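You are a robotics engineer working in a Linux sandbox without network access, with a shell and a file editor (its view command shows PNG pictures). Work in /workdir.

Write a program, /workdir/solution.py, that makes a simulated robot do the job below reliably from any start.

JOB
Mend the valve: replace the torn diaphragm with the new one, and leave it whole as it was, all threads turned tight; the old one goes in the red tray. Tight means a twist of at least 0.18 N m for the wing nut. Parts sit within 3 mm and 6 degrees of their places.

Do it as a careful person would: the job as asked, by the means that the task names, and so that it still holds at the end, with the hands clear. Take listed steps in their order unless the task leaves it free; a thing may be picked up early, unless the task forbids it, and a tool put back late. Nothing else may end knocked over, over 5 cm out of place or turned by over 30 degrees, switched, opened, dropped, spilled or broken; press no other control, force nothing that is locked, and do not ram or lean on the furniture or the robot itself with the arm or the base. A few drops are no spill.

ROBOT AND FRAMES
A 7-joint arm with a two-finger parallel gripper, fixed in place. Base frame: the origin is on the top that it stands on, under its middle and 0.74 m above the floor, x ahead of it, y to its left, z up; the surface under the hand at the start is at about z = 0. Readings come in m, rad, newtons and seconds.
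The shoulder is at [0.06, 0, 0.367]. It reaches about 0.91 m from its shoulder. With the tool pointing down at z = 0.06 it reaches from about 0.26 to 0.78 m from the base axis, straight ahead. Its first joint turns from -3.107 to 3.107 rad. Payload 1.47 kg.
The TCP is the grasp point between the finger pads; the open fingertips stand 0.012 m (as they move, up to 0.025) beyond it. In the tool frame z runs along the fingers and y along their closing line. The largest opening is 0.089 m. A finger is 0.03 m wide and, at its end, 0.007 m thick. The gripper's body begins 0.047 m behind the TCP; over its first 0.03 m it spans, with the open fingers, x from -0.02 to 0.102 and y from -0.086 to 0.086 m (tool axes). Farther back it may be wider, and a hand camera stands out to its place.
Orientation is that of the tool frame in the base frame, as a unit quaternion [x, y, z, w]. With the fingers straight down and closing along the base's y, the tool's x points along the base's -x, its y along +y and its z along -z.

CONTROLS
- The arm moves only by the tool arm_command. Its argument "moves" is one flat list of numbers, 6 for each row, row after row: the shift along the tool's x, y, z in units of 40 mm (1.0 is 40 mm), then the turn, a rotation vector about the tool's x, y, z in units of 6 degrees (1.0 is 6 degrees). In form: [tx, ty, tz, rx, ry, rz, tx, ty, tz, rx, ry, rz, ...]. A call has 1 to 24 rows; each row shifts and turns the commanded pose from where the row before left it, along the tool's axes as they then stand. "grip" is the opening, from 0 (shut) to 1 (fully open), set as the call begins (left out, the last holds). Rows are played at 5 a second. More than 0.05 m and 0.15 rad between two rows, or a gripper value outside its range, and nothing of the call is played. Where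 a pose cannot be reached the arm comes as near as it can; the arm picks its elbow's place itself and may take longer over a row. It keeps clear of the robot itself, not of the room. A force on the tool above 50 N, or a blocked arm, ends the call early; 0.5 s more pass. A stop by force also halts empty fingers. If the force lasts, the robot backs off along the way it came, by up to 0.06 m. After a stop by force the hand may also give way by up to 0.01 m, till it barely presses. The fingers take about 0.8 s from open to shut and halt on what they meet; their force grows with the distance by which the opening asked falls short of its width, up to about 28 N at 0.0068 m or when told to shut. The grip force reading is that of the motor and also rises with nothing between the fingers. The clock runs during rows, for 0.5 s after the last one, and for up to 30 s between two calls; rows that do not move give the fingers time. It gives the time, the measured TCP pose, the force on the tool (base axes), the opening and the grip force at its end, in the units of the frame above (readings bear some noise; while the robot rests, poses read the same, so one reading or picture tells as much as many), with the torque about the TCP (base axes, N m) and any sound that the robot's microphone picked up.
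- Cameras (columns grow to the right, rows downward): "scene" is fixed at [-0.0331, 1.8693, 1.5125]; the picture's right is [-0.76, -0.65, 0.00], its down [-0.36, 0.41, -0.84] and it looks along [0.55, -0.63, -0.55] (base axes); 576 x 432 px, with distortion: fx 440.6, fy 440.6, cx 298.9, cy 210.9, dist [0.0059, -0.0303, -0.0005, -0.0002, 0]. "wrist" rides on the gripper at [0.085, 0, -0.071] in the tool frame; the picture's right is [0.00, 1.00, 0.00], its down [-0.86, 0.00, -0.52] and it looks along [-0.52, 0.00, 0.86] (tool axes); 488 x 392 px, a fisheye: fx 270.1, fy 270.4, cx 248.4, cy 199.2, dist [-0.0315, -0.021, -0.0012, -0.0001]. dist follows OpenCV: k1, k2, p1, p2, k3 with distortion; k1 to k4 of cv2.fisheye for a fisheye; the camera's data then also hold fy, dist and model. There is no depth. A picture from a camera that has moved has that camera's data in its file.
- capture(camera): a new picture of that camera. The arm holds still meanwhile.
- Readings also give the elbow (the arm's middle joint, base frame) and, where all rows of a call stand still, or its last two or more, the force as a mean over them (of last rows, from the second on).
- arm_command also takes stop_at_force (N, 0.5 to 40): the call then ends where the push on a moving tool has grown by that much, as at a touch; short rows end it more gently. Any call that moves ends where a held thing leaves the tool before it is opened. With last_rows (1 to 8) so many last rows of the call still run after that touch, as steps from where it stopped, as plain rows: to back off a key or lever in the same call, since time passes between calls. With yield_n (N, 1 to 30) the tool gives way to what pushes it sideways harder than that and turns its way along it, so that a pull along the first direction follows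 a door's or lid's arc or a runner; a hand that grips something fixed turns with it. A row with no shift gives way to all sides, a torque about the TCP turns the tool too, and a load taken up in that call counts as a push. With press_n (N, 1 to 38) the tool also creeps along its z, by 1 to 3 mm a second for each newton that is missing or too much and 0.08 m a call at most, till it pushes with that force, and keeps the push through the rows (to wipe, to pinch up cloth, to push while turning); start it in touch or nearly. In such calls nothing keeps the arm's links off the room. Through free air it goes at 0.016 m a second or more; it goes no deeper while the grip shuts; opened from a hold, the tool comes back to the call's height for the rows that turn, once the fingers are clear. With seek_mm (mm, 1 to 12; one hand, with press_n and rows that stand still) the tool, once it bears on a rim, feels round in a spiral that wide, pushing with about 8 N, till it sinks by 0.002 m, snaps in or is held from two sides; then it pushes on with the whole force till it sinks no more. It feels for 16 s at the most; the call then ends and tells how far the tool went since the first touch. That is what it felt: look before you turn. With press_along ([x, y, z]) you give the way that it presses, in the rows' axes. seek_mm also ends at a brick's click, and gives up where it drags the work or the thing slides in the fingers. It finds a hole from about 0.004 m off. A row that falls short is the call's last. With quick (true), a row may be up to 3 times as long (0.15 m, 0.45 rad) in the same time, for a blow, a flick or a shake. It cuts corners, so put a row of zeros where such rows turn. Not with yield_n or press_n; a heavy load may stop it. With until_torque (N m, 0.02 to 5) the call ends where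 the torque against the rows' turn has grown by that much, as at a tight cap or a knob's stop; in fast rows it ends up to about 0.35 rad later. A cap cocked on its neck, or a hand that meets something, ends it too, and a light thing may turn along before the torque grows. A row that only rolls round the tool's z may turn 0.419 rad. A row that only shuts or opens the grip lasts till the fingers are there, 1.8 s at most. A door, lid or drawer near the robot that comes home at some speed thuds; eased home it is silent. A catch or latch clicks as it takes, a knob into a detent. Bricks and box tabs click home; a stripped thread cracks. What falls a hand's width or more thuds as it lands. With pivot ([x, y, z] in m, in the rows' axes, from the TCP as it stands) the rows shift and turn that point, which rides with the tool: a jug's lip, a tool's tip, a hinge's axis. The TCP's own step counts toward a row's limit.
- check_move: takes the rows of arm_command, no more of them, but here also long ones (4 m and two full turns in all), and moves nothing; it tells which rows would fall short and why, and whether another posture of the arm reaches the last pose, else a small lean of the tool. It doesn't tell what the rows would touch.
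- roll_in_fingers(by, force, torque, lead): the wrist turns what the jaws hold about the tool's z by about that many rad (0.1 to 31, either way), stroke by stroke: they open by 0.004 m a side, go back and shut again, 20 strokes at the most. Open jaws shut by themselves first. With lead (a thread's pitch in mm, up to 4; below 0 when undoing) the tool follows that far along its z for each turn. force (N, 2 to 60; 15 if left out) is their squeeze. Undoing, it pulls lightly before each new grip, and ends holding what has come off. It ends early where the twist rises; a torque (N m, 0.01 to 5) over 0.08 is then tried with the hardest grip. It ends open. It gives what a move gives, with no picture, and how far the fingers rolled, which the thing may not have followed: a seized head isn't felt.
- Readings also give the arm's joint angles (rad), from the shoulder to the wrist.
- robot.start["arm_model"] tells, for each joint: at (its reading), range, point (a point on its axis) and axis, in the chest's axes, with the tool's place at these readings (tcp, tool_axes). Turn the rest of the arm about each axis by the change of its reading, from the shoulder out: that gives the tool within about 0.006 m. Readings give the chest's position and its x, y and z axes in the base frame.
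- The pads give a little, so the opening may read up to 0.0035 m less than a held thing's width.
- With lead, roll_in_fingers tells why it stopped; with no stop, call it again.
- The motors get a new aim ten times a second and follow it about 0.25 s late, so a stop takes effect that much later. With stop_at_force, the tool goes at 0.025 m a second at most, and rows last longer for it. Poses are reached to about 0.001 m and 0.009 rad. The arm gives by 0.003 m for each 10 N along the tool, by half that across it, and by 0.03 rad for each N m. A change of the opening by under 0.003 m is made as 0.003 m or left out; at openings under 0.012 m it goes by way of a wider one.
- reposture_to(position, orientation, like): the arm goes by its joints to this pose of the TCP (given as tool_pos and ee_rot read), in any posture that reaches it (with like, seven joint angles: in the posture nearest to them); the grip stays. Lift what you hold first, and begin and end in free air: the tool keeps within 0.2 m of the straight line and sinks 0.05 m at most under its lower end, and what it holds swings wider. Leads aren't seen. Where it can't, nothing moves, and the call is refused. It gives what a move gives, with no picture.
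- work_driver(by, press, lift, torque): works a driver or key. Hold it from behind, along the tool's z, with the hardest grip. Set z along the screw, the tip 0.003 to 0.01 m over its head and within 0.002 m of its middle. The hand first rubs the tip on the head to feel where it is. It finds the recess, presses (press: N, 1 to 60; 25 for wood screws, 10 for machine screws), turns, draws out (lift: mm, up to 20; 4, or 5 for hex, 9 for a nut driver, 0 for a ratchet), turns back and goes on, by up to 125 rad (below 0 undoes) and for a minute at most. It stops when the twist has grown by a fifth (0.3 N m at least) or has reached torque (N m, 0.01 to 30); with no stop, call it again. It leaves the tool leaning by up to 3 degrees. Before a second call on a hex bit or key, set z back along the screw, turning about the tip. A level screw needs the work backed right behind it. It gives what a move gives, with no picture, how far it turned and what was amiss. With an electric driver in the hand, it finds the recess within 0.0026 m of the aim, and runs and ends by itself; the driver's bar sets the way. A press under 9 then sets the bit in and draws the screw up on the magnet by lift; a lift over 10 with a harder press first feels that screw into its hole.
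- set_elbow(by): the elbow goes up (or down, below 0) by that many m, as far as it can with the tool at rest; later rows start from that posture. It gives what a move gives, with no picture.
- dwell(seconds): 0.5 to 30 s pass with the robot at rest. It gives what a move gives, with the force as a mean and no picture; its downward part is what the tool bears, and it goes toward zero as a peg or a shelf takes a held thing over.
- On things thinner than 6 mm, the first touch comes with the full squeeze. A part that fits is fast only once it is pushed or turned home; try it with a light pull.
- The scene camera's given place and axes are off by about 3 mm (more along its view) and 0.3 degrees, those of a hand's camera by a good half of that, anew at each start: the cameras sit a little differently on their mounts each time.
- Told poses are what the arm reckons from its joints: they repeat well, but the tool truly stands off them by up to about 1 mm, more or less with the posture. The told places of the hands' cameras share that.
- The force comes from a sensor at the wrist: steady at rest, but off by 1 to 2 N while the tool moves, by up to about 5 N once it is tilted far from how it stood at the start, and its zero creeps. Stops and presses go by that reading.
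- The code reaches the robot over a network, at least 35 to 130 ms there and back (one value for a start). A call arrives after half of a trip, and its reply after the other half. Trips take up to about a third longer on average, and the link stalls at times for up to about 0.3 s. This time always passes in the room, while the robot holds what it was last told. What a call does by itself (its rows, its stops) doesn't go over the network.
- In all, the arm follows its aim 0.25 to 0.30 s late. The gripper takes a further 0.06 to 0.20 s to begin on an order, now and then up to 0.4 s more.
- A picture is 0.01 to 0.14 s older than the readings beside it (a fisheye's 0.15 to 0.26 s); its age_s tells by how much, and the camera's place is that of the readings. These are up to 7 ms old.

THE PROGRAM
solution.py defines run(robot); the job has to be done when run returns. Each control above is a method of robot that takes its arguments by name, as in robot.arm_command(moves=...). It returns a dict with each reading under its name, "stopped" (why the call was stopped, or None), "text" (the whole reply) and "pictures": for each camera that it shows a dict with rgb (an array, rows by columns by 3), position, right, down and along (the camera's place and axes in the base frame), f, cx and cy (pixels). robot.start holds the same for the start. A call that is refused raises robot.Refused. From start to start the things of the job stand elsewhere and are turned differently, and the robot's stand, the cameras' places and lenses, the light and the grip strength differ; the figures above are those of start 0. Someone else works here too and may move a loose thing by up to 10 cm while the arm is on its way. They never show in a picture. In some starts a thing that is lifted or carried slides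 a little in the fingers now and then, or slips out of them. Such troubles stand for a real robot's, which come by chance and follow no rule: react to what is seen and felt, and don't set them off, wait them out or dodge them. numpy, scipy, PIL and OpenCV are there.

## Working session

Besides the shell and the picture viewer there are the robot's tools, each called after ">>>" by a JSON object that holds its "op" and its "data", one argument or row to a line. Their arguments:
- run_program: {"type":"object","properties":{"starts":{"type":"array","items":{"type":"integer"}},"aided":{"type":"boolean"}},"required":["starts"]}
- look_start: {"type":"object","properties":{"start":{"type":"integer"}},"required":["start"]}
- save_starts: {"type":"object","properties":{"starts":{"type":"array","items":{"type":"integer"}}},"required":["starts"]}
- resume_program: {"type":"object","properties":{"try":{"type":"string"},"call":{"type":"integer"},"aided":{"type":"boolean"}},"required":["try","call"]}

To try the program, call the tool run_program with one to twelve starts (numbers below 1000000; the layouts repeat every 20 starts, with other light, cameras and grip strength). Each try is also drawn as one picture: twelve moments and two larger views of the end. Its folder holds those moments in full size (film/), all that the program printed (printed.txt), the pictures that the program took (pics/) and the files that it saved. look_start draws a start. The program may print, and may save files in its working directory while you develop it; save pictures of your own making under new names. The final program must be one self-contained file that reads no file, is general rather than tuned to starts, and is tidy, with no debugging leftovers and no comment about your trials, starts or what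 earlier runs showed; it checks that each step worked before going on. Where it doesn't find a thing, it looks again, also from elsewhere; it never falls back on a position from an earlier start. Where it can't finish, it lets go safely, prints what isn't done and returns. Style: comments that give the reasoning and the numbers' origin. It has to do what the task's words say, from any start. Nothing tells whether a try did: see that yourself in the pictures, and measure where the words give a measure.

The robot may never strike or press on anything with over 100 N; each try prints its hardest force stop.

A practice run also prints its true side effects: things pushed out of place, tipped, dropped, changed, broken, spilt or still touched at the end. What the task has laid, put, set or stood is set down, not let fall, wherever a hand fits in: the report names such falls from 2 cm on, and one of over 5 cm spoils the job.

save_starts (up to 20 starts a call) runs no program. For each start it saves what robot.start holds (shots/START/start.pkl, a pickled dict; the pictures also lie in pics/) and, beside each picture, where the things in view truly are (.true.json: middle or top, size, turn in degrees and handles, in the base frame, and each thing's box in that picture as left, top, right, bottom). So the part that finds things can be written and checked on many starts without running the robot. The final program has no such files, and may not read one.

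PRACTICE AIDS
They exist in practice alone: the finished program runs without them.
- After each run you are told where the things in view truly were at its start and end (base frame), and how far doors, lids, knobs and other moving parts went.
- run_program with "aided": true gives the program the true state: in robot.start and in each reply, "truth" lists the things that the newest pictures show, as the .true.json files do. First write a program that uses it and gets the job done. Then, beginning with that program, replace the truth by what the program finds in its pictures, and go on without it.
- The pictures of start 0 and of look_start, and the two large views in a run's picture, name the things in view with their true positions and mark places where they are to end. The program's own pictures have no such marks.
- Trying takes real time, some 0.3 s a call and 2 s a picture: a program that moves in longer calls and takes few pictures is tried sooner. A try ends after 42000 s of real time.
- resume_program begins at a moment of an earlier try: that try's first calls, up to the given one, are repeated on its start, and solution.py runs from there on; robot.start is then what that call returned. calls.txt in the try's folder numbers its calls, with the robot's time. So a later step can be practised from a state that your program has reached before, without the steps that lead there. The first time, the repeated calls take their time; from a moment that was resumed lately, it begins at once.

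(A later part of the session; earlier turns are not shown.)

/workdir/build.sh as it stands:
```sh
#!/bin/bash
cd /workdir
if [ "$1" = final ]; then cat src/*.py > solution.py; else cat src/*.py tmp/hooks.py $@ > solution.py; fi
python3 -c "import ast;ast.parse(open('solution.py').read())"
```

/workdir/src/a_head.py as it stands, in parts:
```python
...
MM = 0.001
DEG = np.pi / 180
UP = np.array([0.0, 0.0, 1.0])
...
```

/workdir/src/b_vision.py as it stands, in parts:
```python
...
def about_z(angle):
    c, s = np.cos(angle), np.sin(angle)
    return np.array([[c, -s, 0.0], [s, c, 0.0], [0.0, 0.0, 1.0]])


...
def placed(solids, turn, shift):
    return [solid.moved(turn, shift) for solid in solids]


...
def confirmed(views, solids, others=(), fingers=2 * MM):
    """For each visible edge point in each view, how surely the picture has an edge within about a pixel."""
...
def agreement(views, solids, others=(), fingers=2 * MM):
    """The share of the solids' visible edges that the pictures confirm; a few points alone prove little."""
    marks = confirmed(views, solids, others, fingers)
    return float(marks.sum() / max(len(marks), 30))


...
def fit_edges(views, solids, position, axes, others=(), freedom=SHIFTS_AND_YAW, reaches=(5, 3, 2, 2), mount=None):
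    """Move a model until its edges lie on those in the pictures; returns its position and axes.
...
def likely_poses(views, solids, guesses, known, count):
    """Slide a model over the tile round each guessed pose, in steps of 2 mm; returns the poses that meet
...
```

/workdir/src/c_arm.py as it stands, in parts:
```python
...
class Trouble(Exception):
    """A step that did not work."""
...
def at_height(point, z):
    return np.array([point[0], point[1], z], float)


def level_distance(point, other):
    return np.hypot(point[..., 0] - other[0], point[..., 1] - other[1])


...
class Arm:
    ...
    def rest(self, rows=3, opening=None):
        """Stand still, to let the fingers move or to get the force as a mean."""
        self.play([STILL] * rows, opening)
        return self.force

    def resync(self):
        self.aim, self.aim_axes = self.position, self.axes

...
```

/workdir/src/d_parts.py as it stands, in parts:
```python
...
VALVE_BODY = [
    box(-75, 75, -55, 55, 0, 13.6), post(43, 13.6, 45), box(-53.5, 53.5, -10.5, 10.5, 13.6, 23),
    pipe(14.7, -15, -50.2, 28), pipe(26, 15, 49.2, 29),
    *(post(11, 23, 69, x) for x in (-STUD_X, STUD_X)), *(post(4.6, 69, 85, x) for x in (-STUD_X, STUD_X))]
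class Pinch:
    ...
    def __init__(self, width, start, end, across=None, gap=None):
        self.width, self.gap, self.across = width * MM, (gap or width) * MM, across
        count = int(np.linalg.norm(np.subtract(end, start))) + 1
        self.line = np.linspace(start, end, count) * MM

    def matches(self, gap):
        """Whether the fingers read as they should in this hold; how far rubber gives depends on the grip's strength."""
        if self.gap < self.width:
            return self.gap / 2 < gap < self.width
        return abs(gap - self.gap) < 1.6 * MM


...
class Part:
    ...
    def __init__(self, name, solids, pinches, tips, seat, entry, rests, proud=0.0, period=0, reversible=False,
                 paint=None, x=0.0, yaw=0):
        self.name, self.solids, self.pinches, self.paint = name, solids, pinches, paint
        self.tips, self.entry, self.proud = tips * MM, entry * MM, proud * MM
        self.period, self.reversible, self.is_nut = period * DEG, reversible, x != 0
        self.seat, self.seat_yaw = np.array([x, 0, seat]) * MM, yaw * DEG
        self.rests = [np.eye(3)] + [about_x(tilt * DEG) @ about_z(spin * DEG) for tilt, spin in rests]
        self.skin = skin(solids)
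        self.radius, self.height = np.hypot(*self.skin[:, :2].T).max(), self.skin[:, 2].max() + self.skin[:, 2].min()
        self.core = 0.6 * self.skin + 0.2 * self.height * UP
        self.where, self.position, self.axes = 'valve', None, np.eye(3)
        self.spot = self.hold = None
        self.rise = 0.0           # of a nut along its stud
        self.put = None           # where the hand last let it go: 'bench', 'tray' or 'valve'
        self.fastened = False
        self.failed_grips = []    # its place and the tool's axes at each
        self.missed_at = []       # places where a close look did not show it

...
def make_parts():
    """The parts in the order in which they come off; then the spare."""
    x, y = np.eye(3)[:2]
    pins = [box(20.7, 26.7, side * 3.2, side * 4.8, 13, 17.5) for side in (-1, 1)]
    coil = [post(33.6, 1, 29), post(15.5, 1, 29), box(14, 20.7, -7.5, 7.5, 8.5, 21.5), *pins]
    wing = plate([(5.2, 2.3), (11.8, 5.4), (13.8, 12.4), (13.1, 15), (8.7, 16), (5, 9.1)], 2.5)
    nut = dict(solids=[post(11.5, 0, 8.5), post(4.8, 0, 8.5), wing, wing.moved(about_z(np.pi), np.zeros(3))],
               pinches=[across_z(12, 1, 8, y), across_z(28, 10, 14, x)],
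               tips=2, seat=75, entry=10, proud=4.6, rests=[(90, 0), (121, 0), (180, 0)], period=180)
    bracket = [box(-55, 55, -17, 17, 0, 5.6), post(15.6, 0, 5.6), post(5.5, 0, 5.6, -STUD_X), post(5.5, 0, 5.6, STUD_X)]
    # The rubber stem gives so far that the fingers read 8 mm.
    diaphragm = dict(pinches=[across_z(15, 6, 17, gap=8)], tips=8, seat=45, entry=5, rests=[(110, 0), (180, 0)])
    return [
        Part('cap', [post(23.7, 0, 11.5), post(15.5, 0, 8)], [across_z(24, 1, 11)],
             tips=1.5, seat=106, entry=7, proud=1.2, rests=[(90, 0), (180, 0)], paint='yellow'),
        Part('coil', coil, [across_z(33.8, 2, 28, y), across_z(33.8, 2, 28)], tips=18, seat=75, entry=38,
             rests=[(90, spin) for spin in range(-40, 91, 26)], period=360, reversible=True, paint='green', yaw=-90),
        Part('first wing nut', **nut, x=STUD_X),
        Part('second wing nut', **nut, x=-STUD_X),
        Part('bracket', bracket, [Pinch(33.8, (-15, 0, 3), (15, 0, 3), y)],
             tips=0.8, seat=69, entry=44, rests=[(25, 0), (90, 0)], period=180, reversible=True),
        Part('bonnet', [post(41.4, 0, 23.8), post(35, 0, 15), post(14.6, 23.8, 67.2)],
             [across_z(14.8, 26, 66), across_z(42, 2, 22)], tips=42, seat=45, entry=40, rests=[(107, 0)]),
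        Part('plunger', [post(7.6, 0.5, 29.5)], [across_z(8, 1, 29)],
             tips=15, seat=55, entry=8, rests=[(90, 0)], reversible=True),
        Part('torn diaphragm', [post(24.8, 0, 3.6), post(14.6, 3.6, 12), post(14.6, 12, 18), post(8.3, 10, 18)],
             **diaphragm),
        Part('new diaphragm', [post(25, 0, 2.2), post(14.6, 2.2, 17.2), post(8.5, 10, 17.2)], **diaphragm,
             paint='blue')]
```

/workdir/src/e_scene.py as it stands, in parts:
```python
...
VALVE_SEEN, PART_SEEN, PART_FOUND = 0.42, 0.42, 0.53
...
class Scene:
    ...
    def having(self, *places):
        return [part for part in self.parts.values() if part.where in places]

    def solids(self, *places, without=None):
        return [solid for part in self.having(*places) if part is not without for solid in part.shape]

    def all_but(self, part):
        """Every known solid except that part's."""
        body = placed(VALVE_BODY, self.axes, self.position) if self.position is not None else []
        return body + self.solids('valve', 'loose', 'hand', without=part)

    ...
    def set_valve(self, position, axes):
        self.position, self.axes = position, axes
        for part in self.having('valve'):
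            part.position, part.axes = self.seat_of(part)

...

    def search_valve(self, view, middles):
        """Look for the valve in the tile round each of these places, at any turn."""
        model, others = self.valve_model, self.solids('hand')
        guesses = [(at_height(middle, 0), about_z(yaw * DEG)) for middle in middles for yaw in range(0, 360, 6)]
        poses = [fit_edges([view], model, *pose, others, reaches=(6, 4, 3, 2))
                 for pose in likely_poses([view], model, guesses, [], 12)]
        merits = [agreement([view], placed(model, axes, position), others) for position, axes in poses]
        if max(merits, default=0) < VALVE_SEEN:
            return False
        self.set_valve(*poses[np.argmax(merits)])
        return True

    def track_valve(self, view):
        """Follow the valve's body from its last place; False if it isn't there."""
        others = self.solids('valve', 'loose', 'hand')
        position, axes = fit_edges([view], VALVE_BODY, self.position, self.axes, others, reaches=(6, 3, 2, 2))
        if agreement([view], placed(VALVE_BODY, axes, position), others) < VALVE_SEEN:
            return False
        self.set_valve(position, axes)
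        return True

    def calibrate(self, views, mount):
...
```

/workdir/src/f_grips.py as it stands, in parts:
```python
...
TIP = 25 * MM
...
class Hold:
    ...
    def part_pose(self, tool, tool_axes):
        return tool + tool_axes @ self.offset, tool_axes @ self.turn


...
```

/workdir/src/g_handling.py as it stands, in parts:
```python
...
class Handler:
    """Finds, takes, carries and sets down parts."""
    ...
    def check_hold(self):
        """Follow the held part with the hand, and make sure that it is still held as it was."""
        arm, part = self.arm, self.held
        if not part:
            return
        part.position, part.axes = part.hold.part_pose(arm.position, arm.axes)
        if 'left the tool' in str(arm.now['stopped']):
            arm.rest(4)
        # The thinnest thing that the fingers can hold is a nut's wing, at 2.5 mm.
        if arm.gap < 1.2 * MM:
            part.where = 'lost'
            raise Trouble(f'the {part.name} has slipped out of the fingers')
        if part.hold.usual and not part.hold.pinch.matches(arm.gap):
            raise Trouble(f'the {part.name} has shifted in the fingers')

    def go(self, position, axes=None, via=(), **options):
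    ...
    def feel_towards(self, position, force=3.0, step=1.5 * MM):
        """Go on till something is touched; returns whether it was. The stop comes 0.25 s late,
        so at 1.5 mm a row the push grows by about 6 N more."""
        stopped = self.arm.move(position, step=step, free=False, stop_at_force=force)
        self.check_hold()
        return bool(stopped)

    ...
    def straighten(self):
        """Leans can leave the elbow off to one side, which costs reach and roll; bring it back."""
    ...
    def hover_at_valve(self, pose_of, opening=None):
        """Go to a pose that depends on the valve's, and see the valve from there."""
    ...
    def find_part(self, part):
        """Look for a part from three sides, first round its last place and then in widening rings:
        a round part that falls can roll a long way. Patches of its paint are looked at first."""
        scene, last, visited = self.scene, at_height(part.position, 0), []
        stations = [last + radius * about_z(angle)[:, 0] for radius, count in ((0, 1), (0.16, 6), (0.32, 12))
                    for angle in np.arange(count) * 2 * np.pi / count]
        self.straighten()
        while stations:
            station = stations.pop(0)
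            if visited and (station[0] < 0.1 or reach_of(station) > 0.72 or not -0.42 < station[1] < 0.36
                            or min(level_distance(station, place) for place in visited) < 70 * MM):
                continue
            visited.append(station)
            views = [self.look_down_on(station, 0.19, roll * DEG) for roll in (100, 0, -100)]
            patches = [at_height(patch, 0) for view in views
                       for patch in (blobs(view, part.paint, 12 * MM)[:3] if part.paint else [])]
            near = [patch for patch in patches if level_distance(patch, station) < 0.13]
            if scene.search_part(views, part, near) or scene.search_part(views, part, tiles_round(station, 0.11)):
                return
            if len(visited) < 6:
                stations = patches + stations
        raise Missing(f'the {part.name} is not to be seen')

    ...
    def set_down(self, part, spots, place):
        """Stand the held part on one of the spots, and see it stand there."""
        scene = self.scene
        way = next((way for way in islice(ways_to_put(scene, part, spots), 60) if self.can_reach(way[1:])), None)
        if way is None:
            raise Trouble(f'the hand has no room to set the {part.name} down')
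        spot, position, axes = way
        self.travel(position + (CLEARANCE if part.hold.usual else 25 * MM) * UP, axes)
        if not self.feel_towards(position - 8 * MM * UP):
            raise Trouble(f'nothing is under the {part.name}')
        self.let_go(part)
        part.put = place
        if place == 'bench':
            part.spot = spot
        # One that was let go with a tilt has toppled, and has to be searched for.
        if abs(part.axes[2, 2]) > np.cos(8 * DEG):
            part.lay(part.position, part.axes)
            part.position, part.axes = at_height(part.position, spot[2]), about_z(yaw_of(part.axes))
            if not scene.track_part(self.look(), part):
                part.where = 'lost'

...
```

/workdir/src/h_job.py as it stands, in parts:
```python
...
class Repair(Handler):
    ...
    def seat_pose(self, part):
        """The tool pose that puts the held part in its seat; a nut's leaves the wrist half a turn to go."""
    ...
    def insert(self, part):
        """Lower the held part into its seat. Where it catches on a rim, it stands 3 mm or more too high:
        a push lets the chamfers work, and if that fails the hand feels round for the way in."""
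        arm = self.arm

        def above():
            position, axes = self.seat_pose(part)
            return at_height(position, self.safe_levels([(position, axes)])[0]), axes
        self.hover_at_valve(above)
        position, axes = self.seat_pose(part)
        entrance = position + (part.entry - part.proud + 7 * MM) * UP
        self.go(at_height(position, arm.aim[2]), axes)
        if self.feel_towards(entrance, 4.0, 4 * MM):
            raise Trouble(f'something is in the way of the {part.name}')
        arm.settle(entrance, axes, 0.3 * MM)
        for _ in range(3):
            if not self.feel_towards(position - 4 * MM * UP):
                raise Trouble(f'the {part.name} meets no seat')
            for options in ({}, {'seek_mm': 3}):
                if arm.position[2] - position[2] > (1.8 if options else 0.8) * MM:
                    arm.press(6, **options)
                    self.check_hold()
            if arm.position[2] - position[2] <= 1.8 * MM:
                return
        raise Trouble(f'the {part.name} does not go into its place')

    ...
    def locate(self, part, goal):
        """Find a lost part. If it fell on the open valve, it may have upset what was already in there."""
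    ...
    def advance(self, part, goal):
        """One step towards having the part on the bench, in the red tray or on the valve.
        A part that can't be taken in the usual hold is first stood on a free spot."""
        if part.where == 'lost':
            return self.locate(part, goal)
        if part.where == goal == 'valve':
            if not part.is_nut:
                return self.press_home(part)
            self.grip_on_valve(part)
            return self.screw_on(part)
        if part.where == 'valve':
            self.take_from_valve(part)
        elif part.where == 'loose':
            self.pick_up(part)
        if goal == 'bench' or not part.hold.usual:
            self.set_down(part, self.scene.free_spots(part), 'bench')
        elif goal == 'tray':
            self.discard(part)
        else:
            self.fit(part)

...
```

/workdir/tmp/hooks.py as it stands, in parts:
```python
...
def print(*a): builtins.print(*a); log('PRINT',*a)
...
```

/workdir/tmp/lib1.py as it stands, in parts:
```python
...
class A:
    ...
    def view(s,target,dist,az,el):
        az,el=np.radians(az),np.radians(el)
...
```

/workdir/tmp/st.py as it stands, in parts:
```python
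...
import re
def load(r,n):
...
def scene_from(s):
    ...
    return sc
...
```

```bash
cd /workdir; cp -r src tmp/src_v2; python3 - <<'E'
import re
def sub(f,a,b):
    s=open(f).read(); assert s.count(a)==1,(f,a,s.count(a)); open(f,'w').write(s.replace(a,b))
g='src/g_handling.py'; h='src/h_job.py'; e='src/e_scene.py'; d='src/d_parts.py'
sub(g,'''        if part.hold.usual and not part.hold.pinch.matches(arm.gap):
            raise Trouble(f'the {part.name} has shifted in the fingers')
''','''        if not part.hold.usual or part.hold.pinch.matches(arm.gap):
            return
        # If a part slips while it rides on the bonnet's tube, the fingers shut on the tube. They
        # may have lifted it since, so they go down till it bears before they open.
        if any(other.pinches[0].matches(arm.gap) and level_distance(arm.position, other.position) < 10 * MM
               for other in self.scene.having('valve')):
            part.where = 'lost'
            arm.resync()
            self.feel_towards(at_height(arm.aim, part.seat[2] + TIP))
            arm.rest(4, part.hold.opening)
            raise Trouble(f'the {part.name} has slipped out of the fingers')
        raise Trouble(f'the {part.name} has shifted in the fingers')

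    def has_slid(self, view, part):
        """Whether the held part shows 3 mm or more down the fingers. Chance makes a difference of up to 4 edge points."""
        slides, others = np.arange(-2, 15) * MM, self.scene.all_but(part)
        merit = np.array([(confirmed([view], placed(part.shape, np.eye(3), slide * view.tool_axes[:, 2]), others,
                                     0.5 * MM) - 0.3).sum() for slide in slides])
        return merit.max() > merit[slides < 2.5 * MM].max() + 8
''')
sub(g,'''        if not self.feel_towards(position - 8 * MM * UP):
            raise Trouble(f'nothing is under the {part.name}')
''','''        # Squeezed rubber judders against a hard floor, so a diaphragm is let go a hair above it.
        if part.hold.pinch.is_soft:
            self.feel_towards(position + 1.5 * MM * UP)
        elif not self.feel_towards(position - 8 * MM * UP):
            raise Trouble(f'nothing is under the {part.name}')
''')
sub(d,'''        self.width, self.gap, self.across = width * MM, (gap or width) * MM, across
''','''        self.width, self.gap, self.across = width * MM, (gap or width) * MM, across
        self.is_soft = gap is not None
''')
sub(d,"        if self.gap < self.width:\n","        if self.is_soft:\n")
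sub(d,"rests=[(25, 0), (90, 0)], period=180","rests=[(25, 0)], period=180")
sub(d,'''        self.fastened = False
''','''        self.fastened = False
        self.slides = 0           # how often it was seen to have slid in the fingers
''')
sub(h,'''        self.hover_at_valve(above)
        position, axes = self.seat_pose(part)
''','''        view = self.hover_at_valve(above)
        # Its depth can be felt only in a known hold. A third slide in a row would more likely be a trick of the light.
        if part.slides < 2 and self.has_slid(view, part):
            part.slides += 1
            raise Trouble(f'the {part.name} has slid in the fingers')
        position, axes = self.seat_pose(part)
''')
sub(e,'''        """Follow the valve's body from its last place; False if it isn't there."""
        others = self.solids('valve', 'loose', 'hand')
        position, axes = fit_edges([view], VALVE_BODY, self.position, self.axes, others, reaches=(6, 3, 2, 2))
        if agreement([view], placed(VALVE_BODY, axes, position), others) < VALVE_SEEN:
            return False
        self.set_valve(position, axes)
        return True
''','''        """Follow the valve's body from its last place, as work on it may shift it; False if it isn't there."""
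        turned = [(self.position, about_z(turn * DEG) @ self.axes) for turn in range(-9, 10, 3)]
        starts = [(self.position, self.axes)] + likely_poses([view], VALVE_BODY, turned, [], 2)
        return self.choose_valve(view, VALVE_BODY, starts, self.solids('valve', 'loose', 'hand'))
''')
sub(e,'''        model, others = self.valve_model, self.solids('hand')
        guesses = [(at_height(middle, 0), about_z(yaw * DEG)) for middle in middles for yaw in range(0, 360, 6)]
        poses = [fit_edges([view], model, *pose, others, reaches=(6, 4, 3, 2))
                 for pose in likely_poses([view], model, guesses, [], 12)]
        merits = [agreement([view], placed(model, axes, position), others) for position, axes in poses]
        if max(merits, default=0) < VALVE_SEEN:
            return False
        self.set_valve(*poses[np.argmax(merits)])
        return True
''','''        model = self.valve_model
        guesses = [(at_height(middle, 0), about_z(yaw * DEG)) for middle in middles for yaw in range(0, 360, 6)]
        return self.choose_valve(view, model, likely_poses([view], model, guesses, [], 12), self.solids('hand'))
''')
sub(e,'''    def search_valve(self, view, middles):
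''','''    def choose_valve(self, view, model, starts, others):
        """Fit the model from each of these poses, and keep the best fit if it is good enough."""
        poses = [fit_edges([view], model, *pose, others, reaches=(6, 3, 2, 2)) for pose in starts]
        merits = [agreement([view], placed(model, axes, position), others) for position, axes in poses]
        if max(merits, default=0) < VALVE_SEEN:
            return False
        self.set_valve(*poses[np.argmax(merits)])
        return True

    def search_valve(self, view, middles):
''')
sub(h,'''        if part.where == 'lost':
            return self.locate(part, goal)
''','''        self.straighten()
        if part.where == 'lost':
            return self.locate(part, goal)
''')
sub(g,'''        self.straighten()
        while stations:''','''        while stations:''')
E
cat > tmp/t13.py <<'E'
exec(open('/workdir/tmp/st.py').read())
import time
for r in sorted(glob.glob('runs/024_*')):
    rr=r.split('/')[-1]; out=[]; t0=time.process_time(); k=0
    for f in sorted(glob.glob(r+'/p*.pkl')):
        n=int(f[-7:-4]); d=pickle.load(open(f,'rb'))
        if 'hover_at_valve' not in d['where']: continue
        d=load(rr,n); sc=scene_from(d); v=d['view']; P=sc.having('hand')
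        if P: P[0].position,P[0].axes=P[0].hold.part_pose(v.tool,v.tool_axes)
        ok=sc.track_valve(v); k+=1
        t=[t for t in d['truth'] if 'body' in t['name'] or t['name']=='valve']
        ag=agreement([v],placed(VALVE_BODY,sc.axes,sc.position),sc.solids('valve','loose','hand'))
        e=np.linalg.norm((np.array(t[0]['centre'])-sc.position)[:2])*1000 if t else -1
        sl=''
        if P and 'insert' in d['where']:
            H=Handler.__new__(Handler); H.scene=sc; sl='SLID' if H.has_slid(v,P[0]) else ''
        out.append('%d:%.1f/%.2f%s%s'%(n,e,ag,'' if ok else '!!',sl))
    print(rr,'%.1fs'%((time.process_time()-t0)/k),' '.join(out))
E
cat tmp/dev.py | head -20; python3 tmp/t13.py
```

```text
import pickle,glob,sys
exec(''.join(open(f).read() for f in sorted(glob.glob('/workdir/src/*.py'))))
np.set_printoptions(precision=3,suppress=True,linewidth=200)
from scipy.optimize import least_squares
def draw(v,pts,sc=3,crop=None,col=(0,255,0),im=None):
    if im is None: im=cv2.resize(v.picture['rgb'][:,:,::-1].copy(),None,fx=sc,fy=sc,interpolation=cv2.INTER_CUBIC)
    for u in v.project(pts):
        cv2.circle(im,tuple(np.round((u+0.5)*sc-0.5).astype(int)),1,col,-1)
    return im
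def tile(ims,cols,f):
    ims=list(ims)
    while len(ims)%cols: ims.append(ims[0]*0)
    cv2.imwrite(f,np.vstack([np.hstack(ims[i:i+cols]) for i in range(0,len(ims),cols)]))
024_start0 0.3s 9:1.4/0.73 11:1.2/0.73 15:1.4/0.70 17:0.8/0.89 19:0.5/0.83 21:1.1/0.78 28:0.6/0.79 30:0.7/0.75 32:1.0/0.71 47:0.5/0.71 48:0.6/0.73 51:0.9/0.73 52:0.8/0.75 55:1.1/0.77 56:0.9/0.76 59:1.3/0.82 60:0.5/0.79 63:1.1/0.71 66:1.9/0.75 69:0.7/0.72 70:0.9/0.72 74:0.7/0.76 75:0.6/0.77 76:0.7/0.70
024_start14 0.3s 9:1.3/0.71 11:1.0/0.69 13:0.9/0.79 15:0.6/0.79 17:1.1/0.73 19:1.6/0.74 21:1.2/0.71 23:1.6/0.69 34:1.6/0.64 35:1.2/0.70 38:1.3/0.70 39:1.3/0.70 42:1.1/0.70 43:1.3/0.71 46:0.8/0.74 47:1.1/0.73 50:1.5/0.66 53:1.5/0.64 56:0.9/0.65 57:0.9/0.72 61:1.0/0.71 62:0.6/0.70 63:0.8/0.70
024_start18 0.3s 9:1.1/0.75 11:1.1/0.78 13:0.3/0.88 15:1.0/0.81 17:0.8/0.77 19:0.6/0.77 21:0.8/0.77 23:0.7/0.74 34:0.8/0.71 35:0.4/0.75 38:0.4/0.76 39:0.5/0.78 42:0.7/0.78 43:0.4/0.76 46:0.5/0.79
024_start2 0.3s 9:1.1/0.83 11:0.9/0.80 13:0.4/0.86 15:0.8/0.78 17:0.2/0.77 19:1.0/0.82 21:0.9/0.79 23:0.7/0.75 34:1.0/0.71 35:1.1/0.74 38:0.9/0.76 39:0.8/0.79 42:0.7/0.81 43:0.8/0.79 46:0.4/0.77 47:0.5/0.77 50:0.6/0.68 53:0.4/0.64 56:0.9/0.81 57:1.2/0.81 61:0.9/0.80 62:0.9/0.81 63:0.8/0.80
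024_start4 0.3s 9:1.4/0.64 11:1.2/0.66 13:0.4/0.75 15:0.2/0.77 17:0.4/0.73 19:0.7/0.66 21:0.9/0.64 23:1.1/0.62 34:1.0/0.59 35:1.0/0.63 38:1.0/0.62 39:1.1/0.66 42:1.9/0.66 43:1.0/0.65 46:0.1/0.74 47:0.2/0.71 50:1.4/0.57 53:2.1/0.61 56:1.5/0.62 57:1.7/0.61 61:1.6/0.60 62:1.6/0.60 66:1.7/0.64 67:1.5/0.64 68:1.4/0.63
024_start7 0.3s 9:0.6/0.75 11:0.4/0.75 13:0.8/0.85 15:0.4/0.86 17:0.1/0.78 19:0.5/0.76 21:0.6/0.73 23:0.6/0.72 34:0.9/0.66 35:1.1/0.71 38:0.8/0.72 39:0.8/0.74 42:0.5/0.76SLID 46:0.6/0.78 47:0.7/0.76 50:0.3/0.77 51:0.2/0.81 54:0.5/0.78 57:0.5/0.82 60:0.9/0.78 61:0.9/0.75 65:0.3/0.72 66:0.6/0.78 70:1.0/0.77 71:0.5/0.72 72:0.9/0.75 73:0.7/0.75
```

```bash
cd /workdir; ./build.sh
```

```text
(no output)
```

>>> {"op": "run_program", "data": {
  "starts": [23,25,26,28,29,30,31,32,33,35,36,39],
  "aided": true
}}

```text
start 23: the program ran to its end; ended at 1285 s after 639 calls; force stops 0; side effects: none; picture: runs/027_start23/film.png
truly, at the start (base frame, m): fill valve body middle [0.449, -0.11, 0.043], turned 142.0 degrees; new diaphragm middle [0.223, -0.134, 0.013], turned -147.0 degrees; valve bonnet middle [0.449, -0.11, 0.079], turned 142.0 degrees; clamp bracket middle [0.449, -0.11, 0.072], turned 142.0 degrees; solenoid coil middle [0.452, -0.106, 0.09], turned 142.0 degrees; wing nut middle [0.483, -0.136, 0.083], turned 142.0 degrees; wing nut middle [0.415, -0.084, 0.083], turned 142.0 degrees; coil cap middle [0.449, -0.11, 0.112], turned 142.0 degrees; scrap top [0.189, -0.311, 0.004], turned 180.0 degrees; valve leaflet middle [0.462, -0.53, 0.133], turned 176.0 degrees; red tray middle [0.189, -0.311, 0.013], turned 180.0 degrees; white spares tray middle [0.223, -0.134, 0.006], turned -147.0 degrees
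truly, at the end (base frame, m): fill valve body middle [0.448, -0.11, 0.043], turned 142.0 degrees; valve bonnet middle [0.448, -0.11, 0.079], turned 140.0 degrees; clamp bracket middle [0.448, -0.11, 0.072], turned 142.0 degrees; solenoid coil middle [0.451, -0.107, 0.09], turned 141.0 degrees; wing nut middle [0.482, -0.137, 0.083], turned -132.0 degrees; wing nut middle [0.414, -0.084, 0.083], turned -125.0 degrees; coil cap middle [0.448, -0.11, 0.112], turned 141.0 degrees; torn diaphragm middle [0.225, -0.284, 0.013], turned 30.0 degrees; scrap top [0.189, -0.311, 0.004], turned 180.0 degrees; red tray middle [0.189, -0.311, 0.013], turned 180.0 degrees; white spares tray middle [0.223, -0.134, 0.006], turned -147.0 degrees; valve leaflet middle [0.462, -0.53, 0.133], turned 176.0 degrees
The valve is mended.

start 25: the program ran to its end; ended at 1388 s after 688 calls; force stops 0; side effects: none; picture: runs/027_start25/film.png
truly, at the start (base frame, m): fill valve body middle [0.414, -0.134, 0.043], turned 131.0 degrees; new diaphragm middle [0.22, -0.065, 0.013], turned 154.0 degrees; clamp bracket middle [0.414, -0.134, 0.072], turned 131.0 degrees; solenoid coil middle [0.417, -0.131, 0.09], turned 131.0 degrees; wing nut middle [0.442, -0.167, 0.083], turned 131.0 degrees; wing nut middle [0.385, -0.102, 0.083], turned 131.0 degrees; coil cap middle [0.414, -0.134, 0.112], turned 131.0 degrees; scrap top [0.19, -0.265, 0.004], turned 180.0 degrees; white spares tray middle [0.22, -0.065, 0.006], turned 154.0 degrees; grey work tray middle [0.68, -0.21, 0.008], turned 180.0 degrees
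truly, at the end (base frame, m): fill valve body middle [0.412, -0.134, 0.043], turned 131.0 degrees; valve bonnet middle [0.412, -0.134, 0.079], turned 136.0 degrees; clamp bracket middle [0.413, -0.134, 0.072], turned 131.0 degrees; solenoid coil middle [0.415, -0.131, 0.09], turned -49.0 degrees; wing nut middle [0.44, -0.166, 0.083], turned -134.0 degrees; wing nut middle [0.384, -0.102, 0.083], turned -126.0 degrees; coil cap middle [0.412, -0.134, 0.112], turned 129.0 degrees; torn diaphragm middle [0.224, -0.237, 0.013], turned 35.0 degrees; scrap top [0.19, -0.265, 0.004], turned 180.0 degrees; red tray middle [0.19, -0.265, 0.013], turned 180.0 degrees; white spares tray middle [0.219, -0.065, 0.006], turned 154.0 degrees; valve leaflet middle [0.479, -0.479, 0.133], turned -179.0 degrees
Setback: the bracket has slipped out of the fingers.
Setback: the coil has slipped out of the fingers.
The valve is mended.

start 26: the program ran to its end; ended at 1231 s after 615 calls; force stops 0; side effects: none; picture: runs/027_start26/film.png
truly, at the start (base frame, m): fill valve body middle [0.52, -0.079, 0.043], turned 139.0 degrees; new diaphragm middle [0.332, -0.141, 0.013], turned 172.0 degrees; valve bonnet middle [0.52, -0.079, 0.079], turned 139.0 degrees; clamp bracket middle [0.52, -0.079, 0.072], turned 139.0 degrees; solenoid coil middle [0.524, -0.076, 0.09], turned 139.0 degrees; wing nut middle [0.553, -0.107, 0.083], turned 139.0 degrees; wing nut middle [0.488, -0.051, 0.083], turned 139.0 degrees; coil cap middle [0.52, -0.079, 0.112], turned 139.0 degrees; scrap top [0.29, -0.315, 0.004], turned 180.0 degrees; white spares tray middle [0.332, -0.141, 0.006], turned 172.0 degrees; red tray middle [0.29, -0.315, 0.013], turned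 180.0 degrees; valve leaflet middle [0.53, -0.53, 0.133], turned 180.0 degrees
truly, at the end (base frame, m): fill valve body middle [0.519, -0.08, 0.043], turned 140.0 degrees; valve bonnet middle [0.52, -0.08, 0.079], turned 134.0 degrees; clamp bracket middle [0.52, -0.079, 0.072], turned 140.0 degrees; solenoid coil middle [0.523, -0.076, 0.09], turned 139.0 degrees; wing nut middle [0.552, -0.108, 0.083], turned -122.0 degrees; wing nut middle [0.486, -0.052, 0.083], turned -105.0 degrees; coil cap middle [0.52, -0.08, 0.112], turned 142.0 degrees; torn diaphragm middle [0.32, -0.291, 0.013], turned 61.0 degrees; scrap top [0.29, -0.315, 0.004], turned 180.0 degrees; red tray middle [0.29, -0.315, 0.013], turned 180.0 degrees; white spares tray middle [0.332, -0.141, 0.006], turned 172.0 degrees; valve leaflet middle [0.53, -0.53, 0.133], turned 180.0 degrees
The valve is mended.

start 28: the program ran to its end; ended at 1256 s after 634 calls; force stops 0; side effects: none; picture: runs/027_start28/film.png
truly, at the start (base frame, m): fill valve body middle [0.497, -0.133, 0.043], turned 165.0 degrees; new diaphragm middle [0.328, -0.172, 0.013], turned 164.0 degrees; valve bonnet middle [0.497, -0.133, 0.079], turned 165.0 degrees; clamp bracket middle [0.497, -0.133, 0.072], turned 165.0 degrees; solenoid coil middle [0.498, -0.128, 0.09], turned 165.0 degrees; wing nut middle [0.539, -0.144, 0.083], turned 165.0 degrees; wing nut middle [0.456, -0.121, 0.083], turned 165.0 degrees; coil cap middle [0.497, -0.133, 0.112], turned 165.0 degrees; scrap top [0.29, -0.315, 0.004], turned 180.0 degrees; white spares tray middle [0.328, -0.172, 0.006], turned 164.0 degrees; red tray middle [0.29, -0.315, 0.013], turned 180.0 degrees
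truly, at the end (base frame, m): fill valve body middle [0.496, -0.132, 0.043], turned 165.0 degrees; valve bonnet middle [0.496, -0.133, 0.079], turned 157.0 degrees; clamp bracket middle [0.496, -0.132, 0.072], turned 164.0 degrees; solenoid coil middle [0.498, -0.127, 0.09], turned 165.0 degrees; wing nut middle [0.537, -0.144, 0.083], turned -143.0 degrees; wing nut middle [0.454, -0.121, 0.083], turned -131.0 degrees; coil cap middle [0.496, -0.133, 0.112], turned 163.0 degrees; torn diaphragm middle [0.325, -0.289, 0.013], turned -122.0 degrees; scrap top [0.29, -0.315, 0.004], turned 180.0 degrees; red tray middle [0.29, -0.315, 0.013], turned 180.0 degrees; white spares tray middle [0.328, -0.172, 0.006], turned 164.0 degrees; valve leaflet middle [0.549, -0.533, 0.133], turned 178.0 degrees
Setback: the first wing nut is not where it was.
The valve is mended.

start 29: the program ran to its end; ended at 1248 s after 623 calls; force stops 0; side effects: none; picture: runs/027_start29/film.png
truly, at the start (base frame, m): fill valve body middle [0.534, -0.232, 0.043], turned 151.0 degrees; new diaphragm middle [0.344, -0.183, 0.013], turned -175.0 degrees; valve bonnet middle [0.534, -0.232, 0.079], turned 151.0 degrees; clamp bracket middle [0.534, -0.232, 0.072], turned 151.0 degrees; solenoid coil middle [0.536, -0.228, 0.09], turned 151.0 degrees; wing nut middle [0.572, -0.253, 0.083], turned 151.0 degrees; wing nut middle [0.496, -0.211, 0.083], turned 151.0 degrees; coil cap middle [0.534, -0.232, 0.112], turned 151.0 degrees; scrap top [0.29, -0.315, 0.004], turned 180.0 degrees; red tray middle [0.29, -0.315, 0.013], turned 180.0 degrees; white spares tray middle [0.344, -0.183, 0.006], turned -175.0 degrees
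truly, at the end (base frame, m): fill valve body middle [0.533, -0.232, 0.043], turned 151.0 degrees; valve bonnet middle [0.533, -0.233, 0.079], turned 157.0 degrees; clamp bracket middle [0.533, -0.232, 0.072], turned 152.0 degrees; solenoid coil middle [0.535, -0.229, 0.09], turned 151.0 degrees; wing nut middle [0.571, -0.253, 0.083], turned -135.0 degrees; wing nut middle [0.495, -0.211, 0.083], turned -143.0 degrees; coil cap middle [0.533, -0.233, 0.112], turned 158.0 degrees; torn diaphragm middle [0.333, -0.282, 0.013], turned 46.0 degrees; scrap top [0.29, -0.315, 0.004], turned 180.0 degrees; red tray middle [0.29, -0.315, 0.013], turned 180.0 degrees; white spares tray middle [0.344, -0.183, 0.006], turned -175.0 degrees; valve leaflet middle [0.524, -0.543, 0.133], turned 180.0 degrees
The valve is mended.

start 30: the program ran to its end; ended at 1181 s after 595 calls; force stops 0; side effects: none; picture: runs/027_start30/film.png
truly, at the start (base frame, m): fill valve body middle [0.518, -0.201, 0.043], turned -158.0 degrees; new diaphragm middle [0.341, -0.156, 0.013], turned -157.0 degrees; valve bonnet middle [0.518, -0.201, 0.079], turned -158.0 degrees; clamp bracket middle [0.518, -0.201, 0.072], turned -158.0 degrees; solenoid coil middle [0.516, -0.196, 0.09], turned -158.0 degrees; wing nut middle [0.478, -0.217, 0.083], turned -158.0 degrees; coil cap middle [0.518, -0.201, 0.112], turned -158.0 degrees; scrap top [0.29, -0.315, 0.004], turned 180.0 degrees; red tray middle [0.29, -0.315, 0.013], turned 180.0 degrees; white spares tray middle [0.341, -0.156, 0.006], turned -157.0 degrees
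truly, at the end (base frame, m): fill valve body middle [0.517, -0.2, 0.043], turned -158.0 degrees; valve bonnet middle [0.517, -0.199, 0.079], turned -164.0 degrees; clamp bracket middle [0.516, -0.199, 0.072], turned -158.0 degrees; solenoid coil middle [0.515, -0.194, 0.09], turned -158.0 degrees; wing nut middle [0.556, -0.184, 0.083], turned -135.0 degrees; wing nut middle [0.477, -0.216, 0.083], turned -144.0 degrees; coil cap middle [0.517, -0.199, 0.112], turned -174.0 degrees; torn diaphragm middle [0.325, -0.288, 0.013], turned -137.0 degrees; scrap top [0.29, -0.315, 0.004], turned 180.0 degrees; red tray middle [0.29, -0.315, 0.013], turned 180.0 degrees; white spares tray middle [0.341, -0.156, 0.006], turned -157.0 degrees; valve leaflet middle [0.53, -0.53, 0.133], turned 180.0 degrees
The valve is mended.

start 31: the program ran to its end; ended at 1337 s after 662 calls; force stops 0; side effects: none; picture: runs/027_start31/film.png
truly, at the start (base frame, m): fill valve body middle [0.513, -0.158, 0.043], turned 169.0 degrees; new diaphragm middle [0.348, -0.07, 0.013], turned -177.0 degrees; valve bonnet middle [0.513, -0.158, 0.079], turned 169.0 degrees; clamp bracket middle [0.513, -0.158, 0.072], turned 169.0 degrees; solenoid coil middle [0.514, -0.153, 0.09], turned 169.0 degrees; wing nut middle [0.555, -0.166, 0.083], turned 169.0 degrees; wing nut middle [0.471, -0.15, 0.083], turned 169.0 degrees; coil cap middle [0.513, -0.158, 0.112], turned 169.0 degrees; scrap top [0.29, -0.265, 0.004], turned 180.0 degrees; white spares tray middle [0.348, -0.07, 0.006], turned -177.0 degrees; red tray middle [0.29, -0.265, 0.013], turned 180.0 degrees
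truly, at the end (base frame, m): fill valve body middle [0.512, -0.158, 0.043], turned 169.0 degrees; valve bonnet middle [0.513, -0.158, 0.079], turned 174.0 degrees; clamp bracket middle [0.512, -0.158, 0.072], turned 169.0 degrees; solenoid coil middle [0.513, -0.152, 0.09], turned 168.0 degrees; wing nut middle [0.554, -0.166, 0.083], turned -134.0 degrees; wing nut middle [0.47, -0.15, 0.083], turned -134.0 degrees; coil cap middle [0.513, -0.158, 0.112], turned 172.0 degrees; torn diaphragm middle [0.325, -0.238, 0.013], turned -152.0 degrees; scrap top [0.29, -0.265, 0.004], turned 180.0 degrees; red tray middle [0.29, -0.265, 0.013], turned 180.0 degrees; valve leaflet middle [0.516, -0.48, 0.133], turned 180.0 degrees; white spares tray middle [0.348, -0.07, 0.006], turned -177.0 degrees
The valve is mended.

start 32: the program ran to its end; ended at 1380 s after 637 calls; force stops 0; side effects: none; picture: runs/027_start32/film.png
truly, at the start (base frame, m): fill valve body middle [0.464, -0.141, 0.043], turned 151.0 degrees; new diaphragm middle [0.287, -0.138, 0.013], turned -175.0 degrees; valve bonnet middle [0.464, -0.141, 0.079], turned 151.0 degrees; clamp bracket middle [0.464, -0.141, 0.072], turned 151.0 degrees; solenoid coil middle [0.467, -0.137, 0.09], turned 151.0 degrees; wing nut middle [0.502, -0.162, 0.083], turned 151.0 degrees; wing nut middle [0.426, -0.121, 0.083], turned 151.0 degrees; coil cap middle [0.464, -0.141, 0.112], turned 151.0 degrees; scrap top [0.24, -0.315, 0.004], turned 180.0 degrees; white spares tray middle [0.287, -0.138, 0.006], turned -175.0 degrees
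truly, at the end (base frame, m): fill valve body middle [0.462, -0.141, 0.043], turned 152.0 degrees; valve bonnet middle [0.462, -0.141, 0.079], turned 147.0 degrees; clamp bracket middle [0.462, -0.141, 0.072], turned 152.0 degrees; solenoid coil middle [0.464, -0.137, 0.09], turned 150.0 degrees; wing nut middle [0.5, -0.161, 0.083], turned -121.0 degrees; wing nut middle [0.424, -0.12, 0.083], turned -136.0 degrees; coil cap middle [0.462, -0.141, 0.112], turned 157.0 degrees; torn diaphragm middle [0.273, -0.282, 0.013], turned 37.0 degrees; scrap top [0.24, -0.313, 0.004], turned -179.0 degrees; red tray middle [0.24, -0.313, 0.013], turned -179.0 degrees; white spares tray middle [0.287, -0.138, 0.006], turned -175.0 degrees; valve leaflet middle [0.496, -0.536, 0.133], turned 180.0 degrees
Setback: the second wing nut has slipped out of the fingers.
Setback: the first wing nut has slipped out of the fingers.
The valve is mended.

start 33: the program ran to its end; ended at 1234 s after 632 calls; force stops 0; side effects: none; picture: runs/027_start33/film.png
truly, at the start (base frame, m): fill valve body middle [0.532, -0.25, 0.043], turned -155.0 degrees; new diaphragm middle [0.323, -0.145, 0.013], turned -148.0 degrees; valve bonnet middle [0.532, -0.25, 0.079], turned -155.0 degrees; clamp bracket middle [0.532, -0.25, 0.072], turned -155.0 degrees; solenoid coil middle [0.53, -0.245, 0.09], turned -155.0 degrees; wing nut middle [0.571, -0.231, 0.083], turned -155.0 degrees; wing nut middle [0.493, -0.268, 0.083], turned -155.0 degrees; coil cap middle [0.532, -0.25, 0.112], turned -155.0 degrees; scrap top [0.29, -0.315, 0.004], turned 180.0 degrees; white spares tray middle [0.323, -0.145, 0.006], turned -148.0 degrees
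truly, at the end (base frame, m): fill valve body middle [0.531, -0.249, 0.043], turned -155.0 degrees; valve bonnet middle [0.532, -0.249, 0.079], turned -150.0 degrees; clamp bracket middle [0.531, -0.249, 0.072], turned -155.0 degrees; solenoid coil middle [0.529, -0.245, 0.09], turned -154.0 degrees; wing nut middle [0.57, -0.231, 0.083], turned -143.0 degrees; wing nut middle [0.492, -0.267, 0.083], turned -146.0 degrees; coil cap middle [0.532, -0.249, 0.112], turned -159.0 degrees; torn diaphragm middle [0.324, -0.287, 0.013], turned -153.0 degrees; scrap top [0.29, -0.315, 0.004], turned -180.0 degrees; red tray middle [0.29, -0.315, 0.013], turned -180.0 degrees; white spares tray middle [0.323, -0.145, 0.006], turned -148.0 degrees; valve leaflet middle [0.526, -0.529, 0.133], turned 179.0 degrees
The valve is mended.

start 35: the program ran to its end; ended at 1202 s after 601 calls; force stops 0; side effects: none; picture: runs/027_start35/film.png
truly, at the start (base frame, m): fill valve body middle [0.493, -0.002, 0.043], turned -136.0 degrees; new diaphragm middle [0.317, -0.039, 0.013], turned -179.0 degrees; valve bonnet middle [0.493, -0.002, 0.079], turned -136.0 degrees; clamp bracket middle [0.493, -0.002, 0.072], turned -136.0 degrees; solenoid coil middle [0.489, 0.002, 0.09], turned -136.0 degrees; wing nut middle [0.524, 0.028, 0.083], turned -136.0 degrees; wing nut middle [0.462, -0.031, 0.083], turned -136.0 degrees; coil cap middle [0.493, -0.002, 0.112], turned -136.0 degrees; scrap top [0.29, -0.215, 0.004], turned 180.0 degrees; white spares tray middle [0.317, -0.039, 0.006], turned -179.0 degrees; red tray middle [0.29, -0.215, 0.013], turned 180.0 degrees
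truly, at the end (base frame, m): fill valve body middle [0.491, -0.001, 0.043], turned -136.0 degrees; valve bonnet middle [0.492, -0.001, 0.079], turned -133.0 degrees; clamp bracket middle [0.492, 0.0, 0.072], turned -137.0 degrees; solenoid coil middle [0.488, 0.003, 0.09], turned -137.0 degrees; wing nut middle [0.522, 0.029, 0.083], turned -106.0 degrees; wing nut middle [0.46, -0.031, 0.083], turned -120.0 degrees; coil cap middle [0.492, -0.001, 0.112], turned -129.0 degrees; torn diaphragm middle [0.325, -0.188, 0.013], turned -125.0 degrees; scrap top [0.29, -0.215, 0.004], turned -180.0 degrees; red tray middle [0.29, -0.215, 0.013], turned -180.0 degrees; white spares tray middle [0.317, -0.039, 0.006], turned -179.0 degrees; valve leaflet middle [0.565, -0.432, 0.133], turned 180.0 degrees
The valve is mended.

start 36: the program ran to its end; ended at 1295 s after 625 calls; force stops 0; side effects: none; picture: runs/027_start36/film.png
truly, at the start (base frame, m): fill valve body middle [0.394, -0.246, 0.043], turned 145.0 degrees; new diaphragm middle [0.219, -0.127, 0.013], turned 178.0 degrees; clamp bracket middle [0.394, -0.246, 0.072], turned 145.0 degrees; solenoid coil middle [0.397, -0.242, 0.09], turned 145.0 degrees; wing nut middle [0.429, -0.271, 0.083], turned 145.0 degrees; wing nut middle [0.359, -0.221, 0.083], turned 145.0 degrees; coil cap middle [0.394, -0.246, 0.112], turned 145.0 degrees; scrap top [0.19, -0.315, 0.004], turned 180.0 degrees; valve leaflet middle [0.41, -0.534, 0.133], turned -179.0 degrees; grey work tray middle [0.74, -0.251, 0.008], turned -173.0 degrees; white spares tray middle [0.219, -0.127, 0.006], turned 178.0 degrees; red tray middle [0.19, -0.315, 0.013], turned 180.0 degrees
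truly, at the end (base frame, m): fill valve body middle [0.394, -0.245, 0.043], turned 144.0 degrees; valve bonnet middle [0.394, -0.245, 0.079], turned 148.0 degrees; clamp bracket middle [0.394, -0.245, 0.072], turned 144.0 degrees; solenoid coil middle [0.397, -0.241, 0.09], turned 144.0 degrees; wing nut middle [0.429, -0.27, 0.083], turned -150.0 degrees; wing nut middle [0.359, -0.22, 0.083], turned -156.0 degrees; coil cap middle [0.394, -0.245, 0.112], turned 133.0 degrees; torn diaphragm middle [0.228, -0.288, 0.013], turned -151.0 degrees; scrap top [0.19, -0.315, 0.004], turned 180.0 degrees; red tray middle [0.19, -0.315, 0.013], turned 180.0 degrees; valve leaflet middle [0.41, -0.534, 0.133], turned -179.0 degrees; white spares tray middle [0.219, -0.127, 0.006], turned 178.0 degrees
Setback: the cap has moved.
The valve is mended.

start 39: the program ran to its end; ended at 1256 s after 610 calls; force stops 0; side effects: none; picture: runs/027_start39/film.png
truly, at the start (base frame, m): fill valve body middle [0.497, -0.223, 0.043], turned 178.0 degrees; new diaphragm middle [0.334, -0.11, 0.013], turned -172.0 degrees; valve bonnet middle [0.497, -0.223, 0.079], turned 178.0 degrees; clamp bracket middle [0.497, -0.223, 0.072], turned 178.0 degrees; solenoid coil middle [0.497, -0.218, 0.09], turned 178.0 degrees; wing nut middle [0.54, -0.224, 0.083], turned 178.0 degrees; wing nut middle [0.454, -0.222, 0.083], turned 178.0 degrees; coil cap middle [0.497, -0.223, 0.112], turned 178.0 degrees; scrap top [0.29, -0.265, 0.004], turned 180.0 degrees; white spares tray middle [0.334, -0.11, 0.006], turned -172.0 degrees
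truly, at the end (base frame, m): fill valve body middle [0.496, -0.222, 0.043], turned 178.0 degrees; valve bonnet middle [0.495, -0.221, 0.079], turned -177.0 degrees; clamp bracket middle [0.496, -0.221, 0.072], turned 178.0 degrees; solenoid coil middle [0.495, -0.216, 0.09], turned 178.0 degrees; wing nut middle [0.539, -0.223, 0.083], turned -139.0 degrees; wing nut middle [0.453, -0.22, 0.083], turned -142.0 degrees; coil cap middle [0.495, -0.221, 0.112], turned 171.0 degrees; torn diaphragm middle [0.325, -0.244, 0.013], turned -132.0 degrees; scrap top [0.29, -0.265, 0.004], turned 180.0 degrees; red tray middle [0.29, -0.265, 0.013], turned 180.0 degrees; white spares tray middle [0.334, -0.11, 0.006], turned -172.0 degrees; valve leaflet middle [0.512, -0.491, 0.133], turned 179.0 degrees
The valve is mended.
```

```bash
cd /workdir; python3 tmp/sum.py 027
```

```text
== 027_start23 END cpu 37
   hold pinch 0 offset [ 1.5 -0.  31.2] opening 35 righting -10
   part p31 new diaphragm True [3.2 0.8] 0.0 agree 0.80 TRUE-est [ 0.4 -0.4  0.4] tilt 0/0 yaw -155
   c582 p58 check_seat(coil:valve) ->  loose TRUE-est [-0.1  0.3  0. ] tilt 0/0 yaw -0
== 027_start25 END cpu 70
   hold pinch 0 offset [ 7.3 -0.  31. ] opening 35 righting -20
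   ! c395 768.5 stopped in row 9: the held thing left the tool; the commanded pose is now the measured one
   PRINT Setback: the bracket has slipped out of the fingers.
   c405 p48 search_part(bracket:lost) -> False at [462.1 -60.4  78.7] tilt 0 TRUE-est [ 10.9  17.4 -78.5] tilt 0/0 yaw 5
   c405 p48 search_part(bracket:lost) -> True at [472.5 -43.3   0. ] tilt 0 TRUE-est [0.5 0.3 0.2] tilt 0/0 yaw 0 cpu 22.4
   ! c615 1257.6 stopped in row 9: the held thing left the tool; the commanded pose is now the measured one
   PRINT Setback: the coil has slipped out of the fingers.
   c625 p63 search_part(coil:lost) -> True at [346.8  30.3   0. ] tilt 0 TRUE-est [0.2 0.7 0. ] tilt 180/0 yaw -180 cpu 11.7
== 027_start26 END cpu 32
   part p25 torn diaphragm True [-2.9 -3.6] 0.0 agree 0.82 TRUE-est [-1.2  0.5 -0. ] tilt 0/0 yaw 19
== 027_start28 END cpu 57
   part p48 first wing nut False [0. 0.] 0.0 agree 0.00 TRUE-est [ 51.4 -41.4   0. ] tilt 0/0 yaw -176
   PRINT Setback: the first wing nut is not where it was.
   c494 p51 search_part(first wing nut:lost) -> False at [591.6  -7.6   0. ] tilt 0 TRUE-est [ 51.4 -41.4   0. ] tilt 0/0 yaw -176
   c494 p51 search_part(first wing nut:lost) -> True at [642.6 -48.9   0. ] tilt 0 TRUE-est [ 0.4 -0.1  0. ] tilt 0/0 yaw -180 cpu 24.0
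== 027_start29 END cpu 31
   part p25 torn diaphragm True [8.8 5.6] 0.0 agree 0.74 TRUE-est [ 0.5  0.8 -0. ] tilt 0/0 yaw 4
== 027_start30 END cpu 31
== 027_start31 END cpu 38
   c576 p55 check_seat(coil:valve) ->  loose TRUE-est [-1.3  0.5  0. ] tilt 0/0 yaw 17
   c602 p60 check_seat(coil:valve) ->  loose TRUE-est [ 0.8 -0.4  0. ] tilt 0/0 yaw -2
== 027_start32 END cpu 74
   ! c209 463.5 stopped in row 20: the held thing left the tool; the commanded pose is now the measured one
   PRINT Setback: the second wing nut has slipped out of the fingers.
   c219 p18 search_part(second wing nut:lost) -> False at [594.1 116.9  13.7] tilt 0 TRUE-est [  1.  -19.9 -13.7] tilt 0/0 yaw -172
   c219 p18 search_part(second wing nut:lost) -> True at [593.9  97.2   0. ] tilt 0 TRUE-est [ 1.1 -0.2  0. ] tilt 0/0 yaw -180 cpu 19.1
   ! c465 1000.8 stopped in row 7: the held thing left the tool; the commanded pose is now the measured one
   PRINT Setback: the first wing nut has slipped out of the fingers.
   c477 p54 search_part(first wing nut:lost) -> False at [417.8  22.4  44.5] tilt 0 TRUE-est [ -6.8  31.6 -44.5] tilt 0/0 yaw -170
   c477 p54 search_part(first wing nut:lost) -> True at [409.2  54.5   0. ] tilt 0 TRUE-est [ 1.8 -0.5  0. ] tilt 0/0 yaw 180 cpu 20.9
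== 027_start33 END cpu 32
== 027_start35 END cpu 32
== 027_start36 END cpu 36
   part p25 torn diaphragm True [3.3 0.9] 0.0 agree 0.71 TRUE-est [ 0.5 -1.2 -0. ] tilt 0/0 yaw -1
   hold pinch 0 offset [12.5 -0.  30.5] opening 35 righting -28
   part p31 new diaphragm True [-0.3  4. ] 0.0 agree 0.83 TRUE-est [ 2.5 -0.6  0.4] tilt 0/0 yaw 178
   part p60 cap False [0. 0.] 0.0 agree 0.03 TRUE-est [-1.1 64.2  0.3] tilt 0/0 yaw 3
   PRINT Setback: the cap has moved.
   c590 p63 search_part(cap:lost) -> True at [559.9  76.4   0. ] tilt 0 TRUE-est [ 0.1 -0.4  0.3] tilt 0/0 yaw -86
== 027_start39 END cpu 32
```

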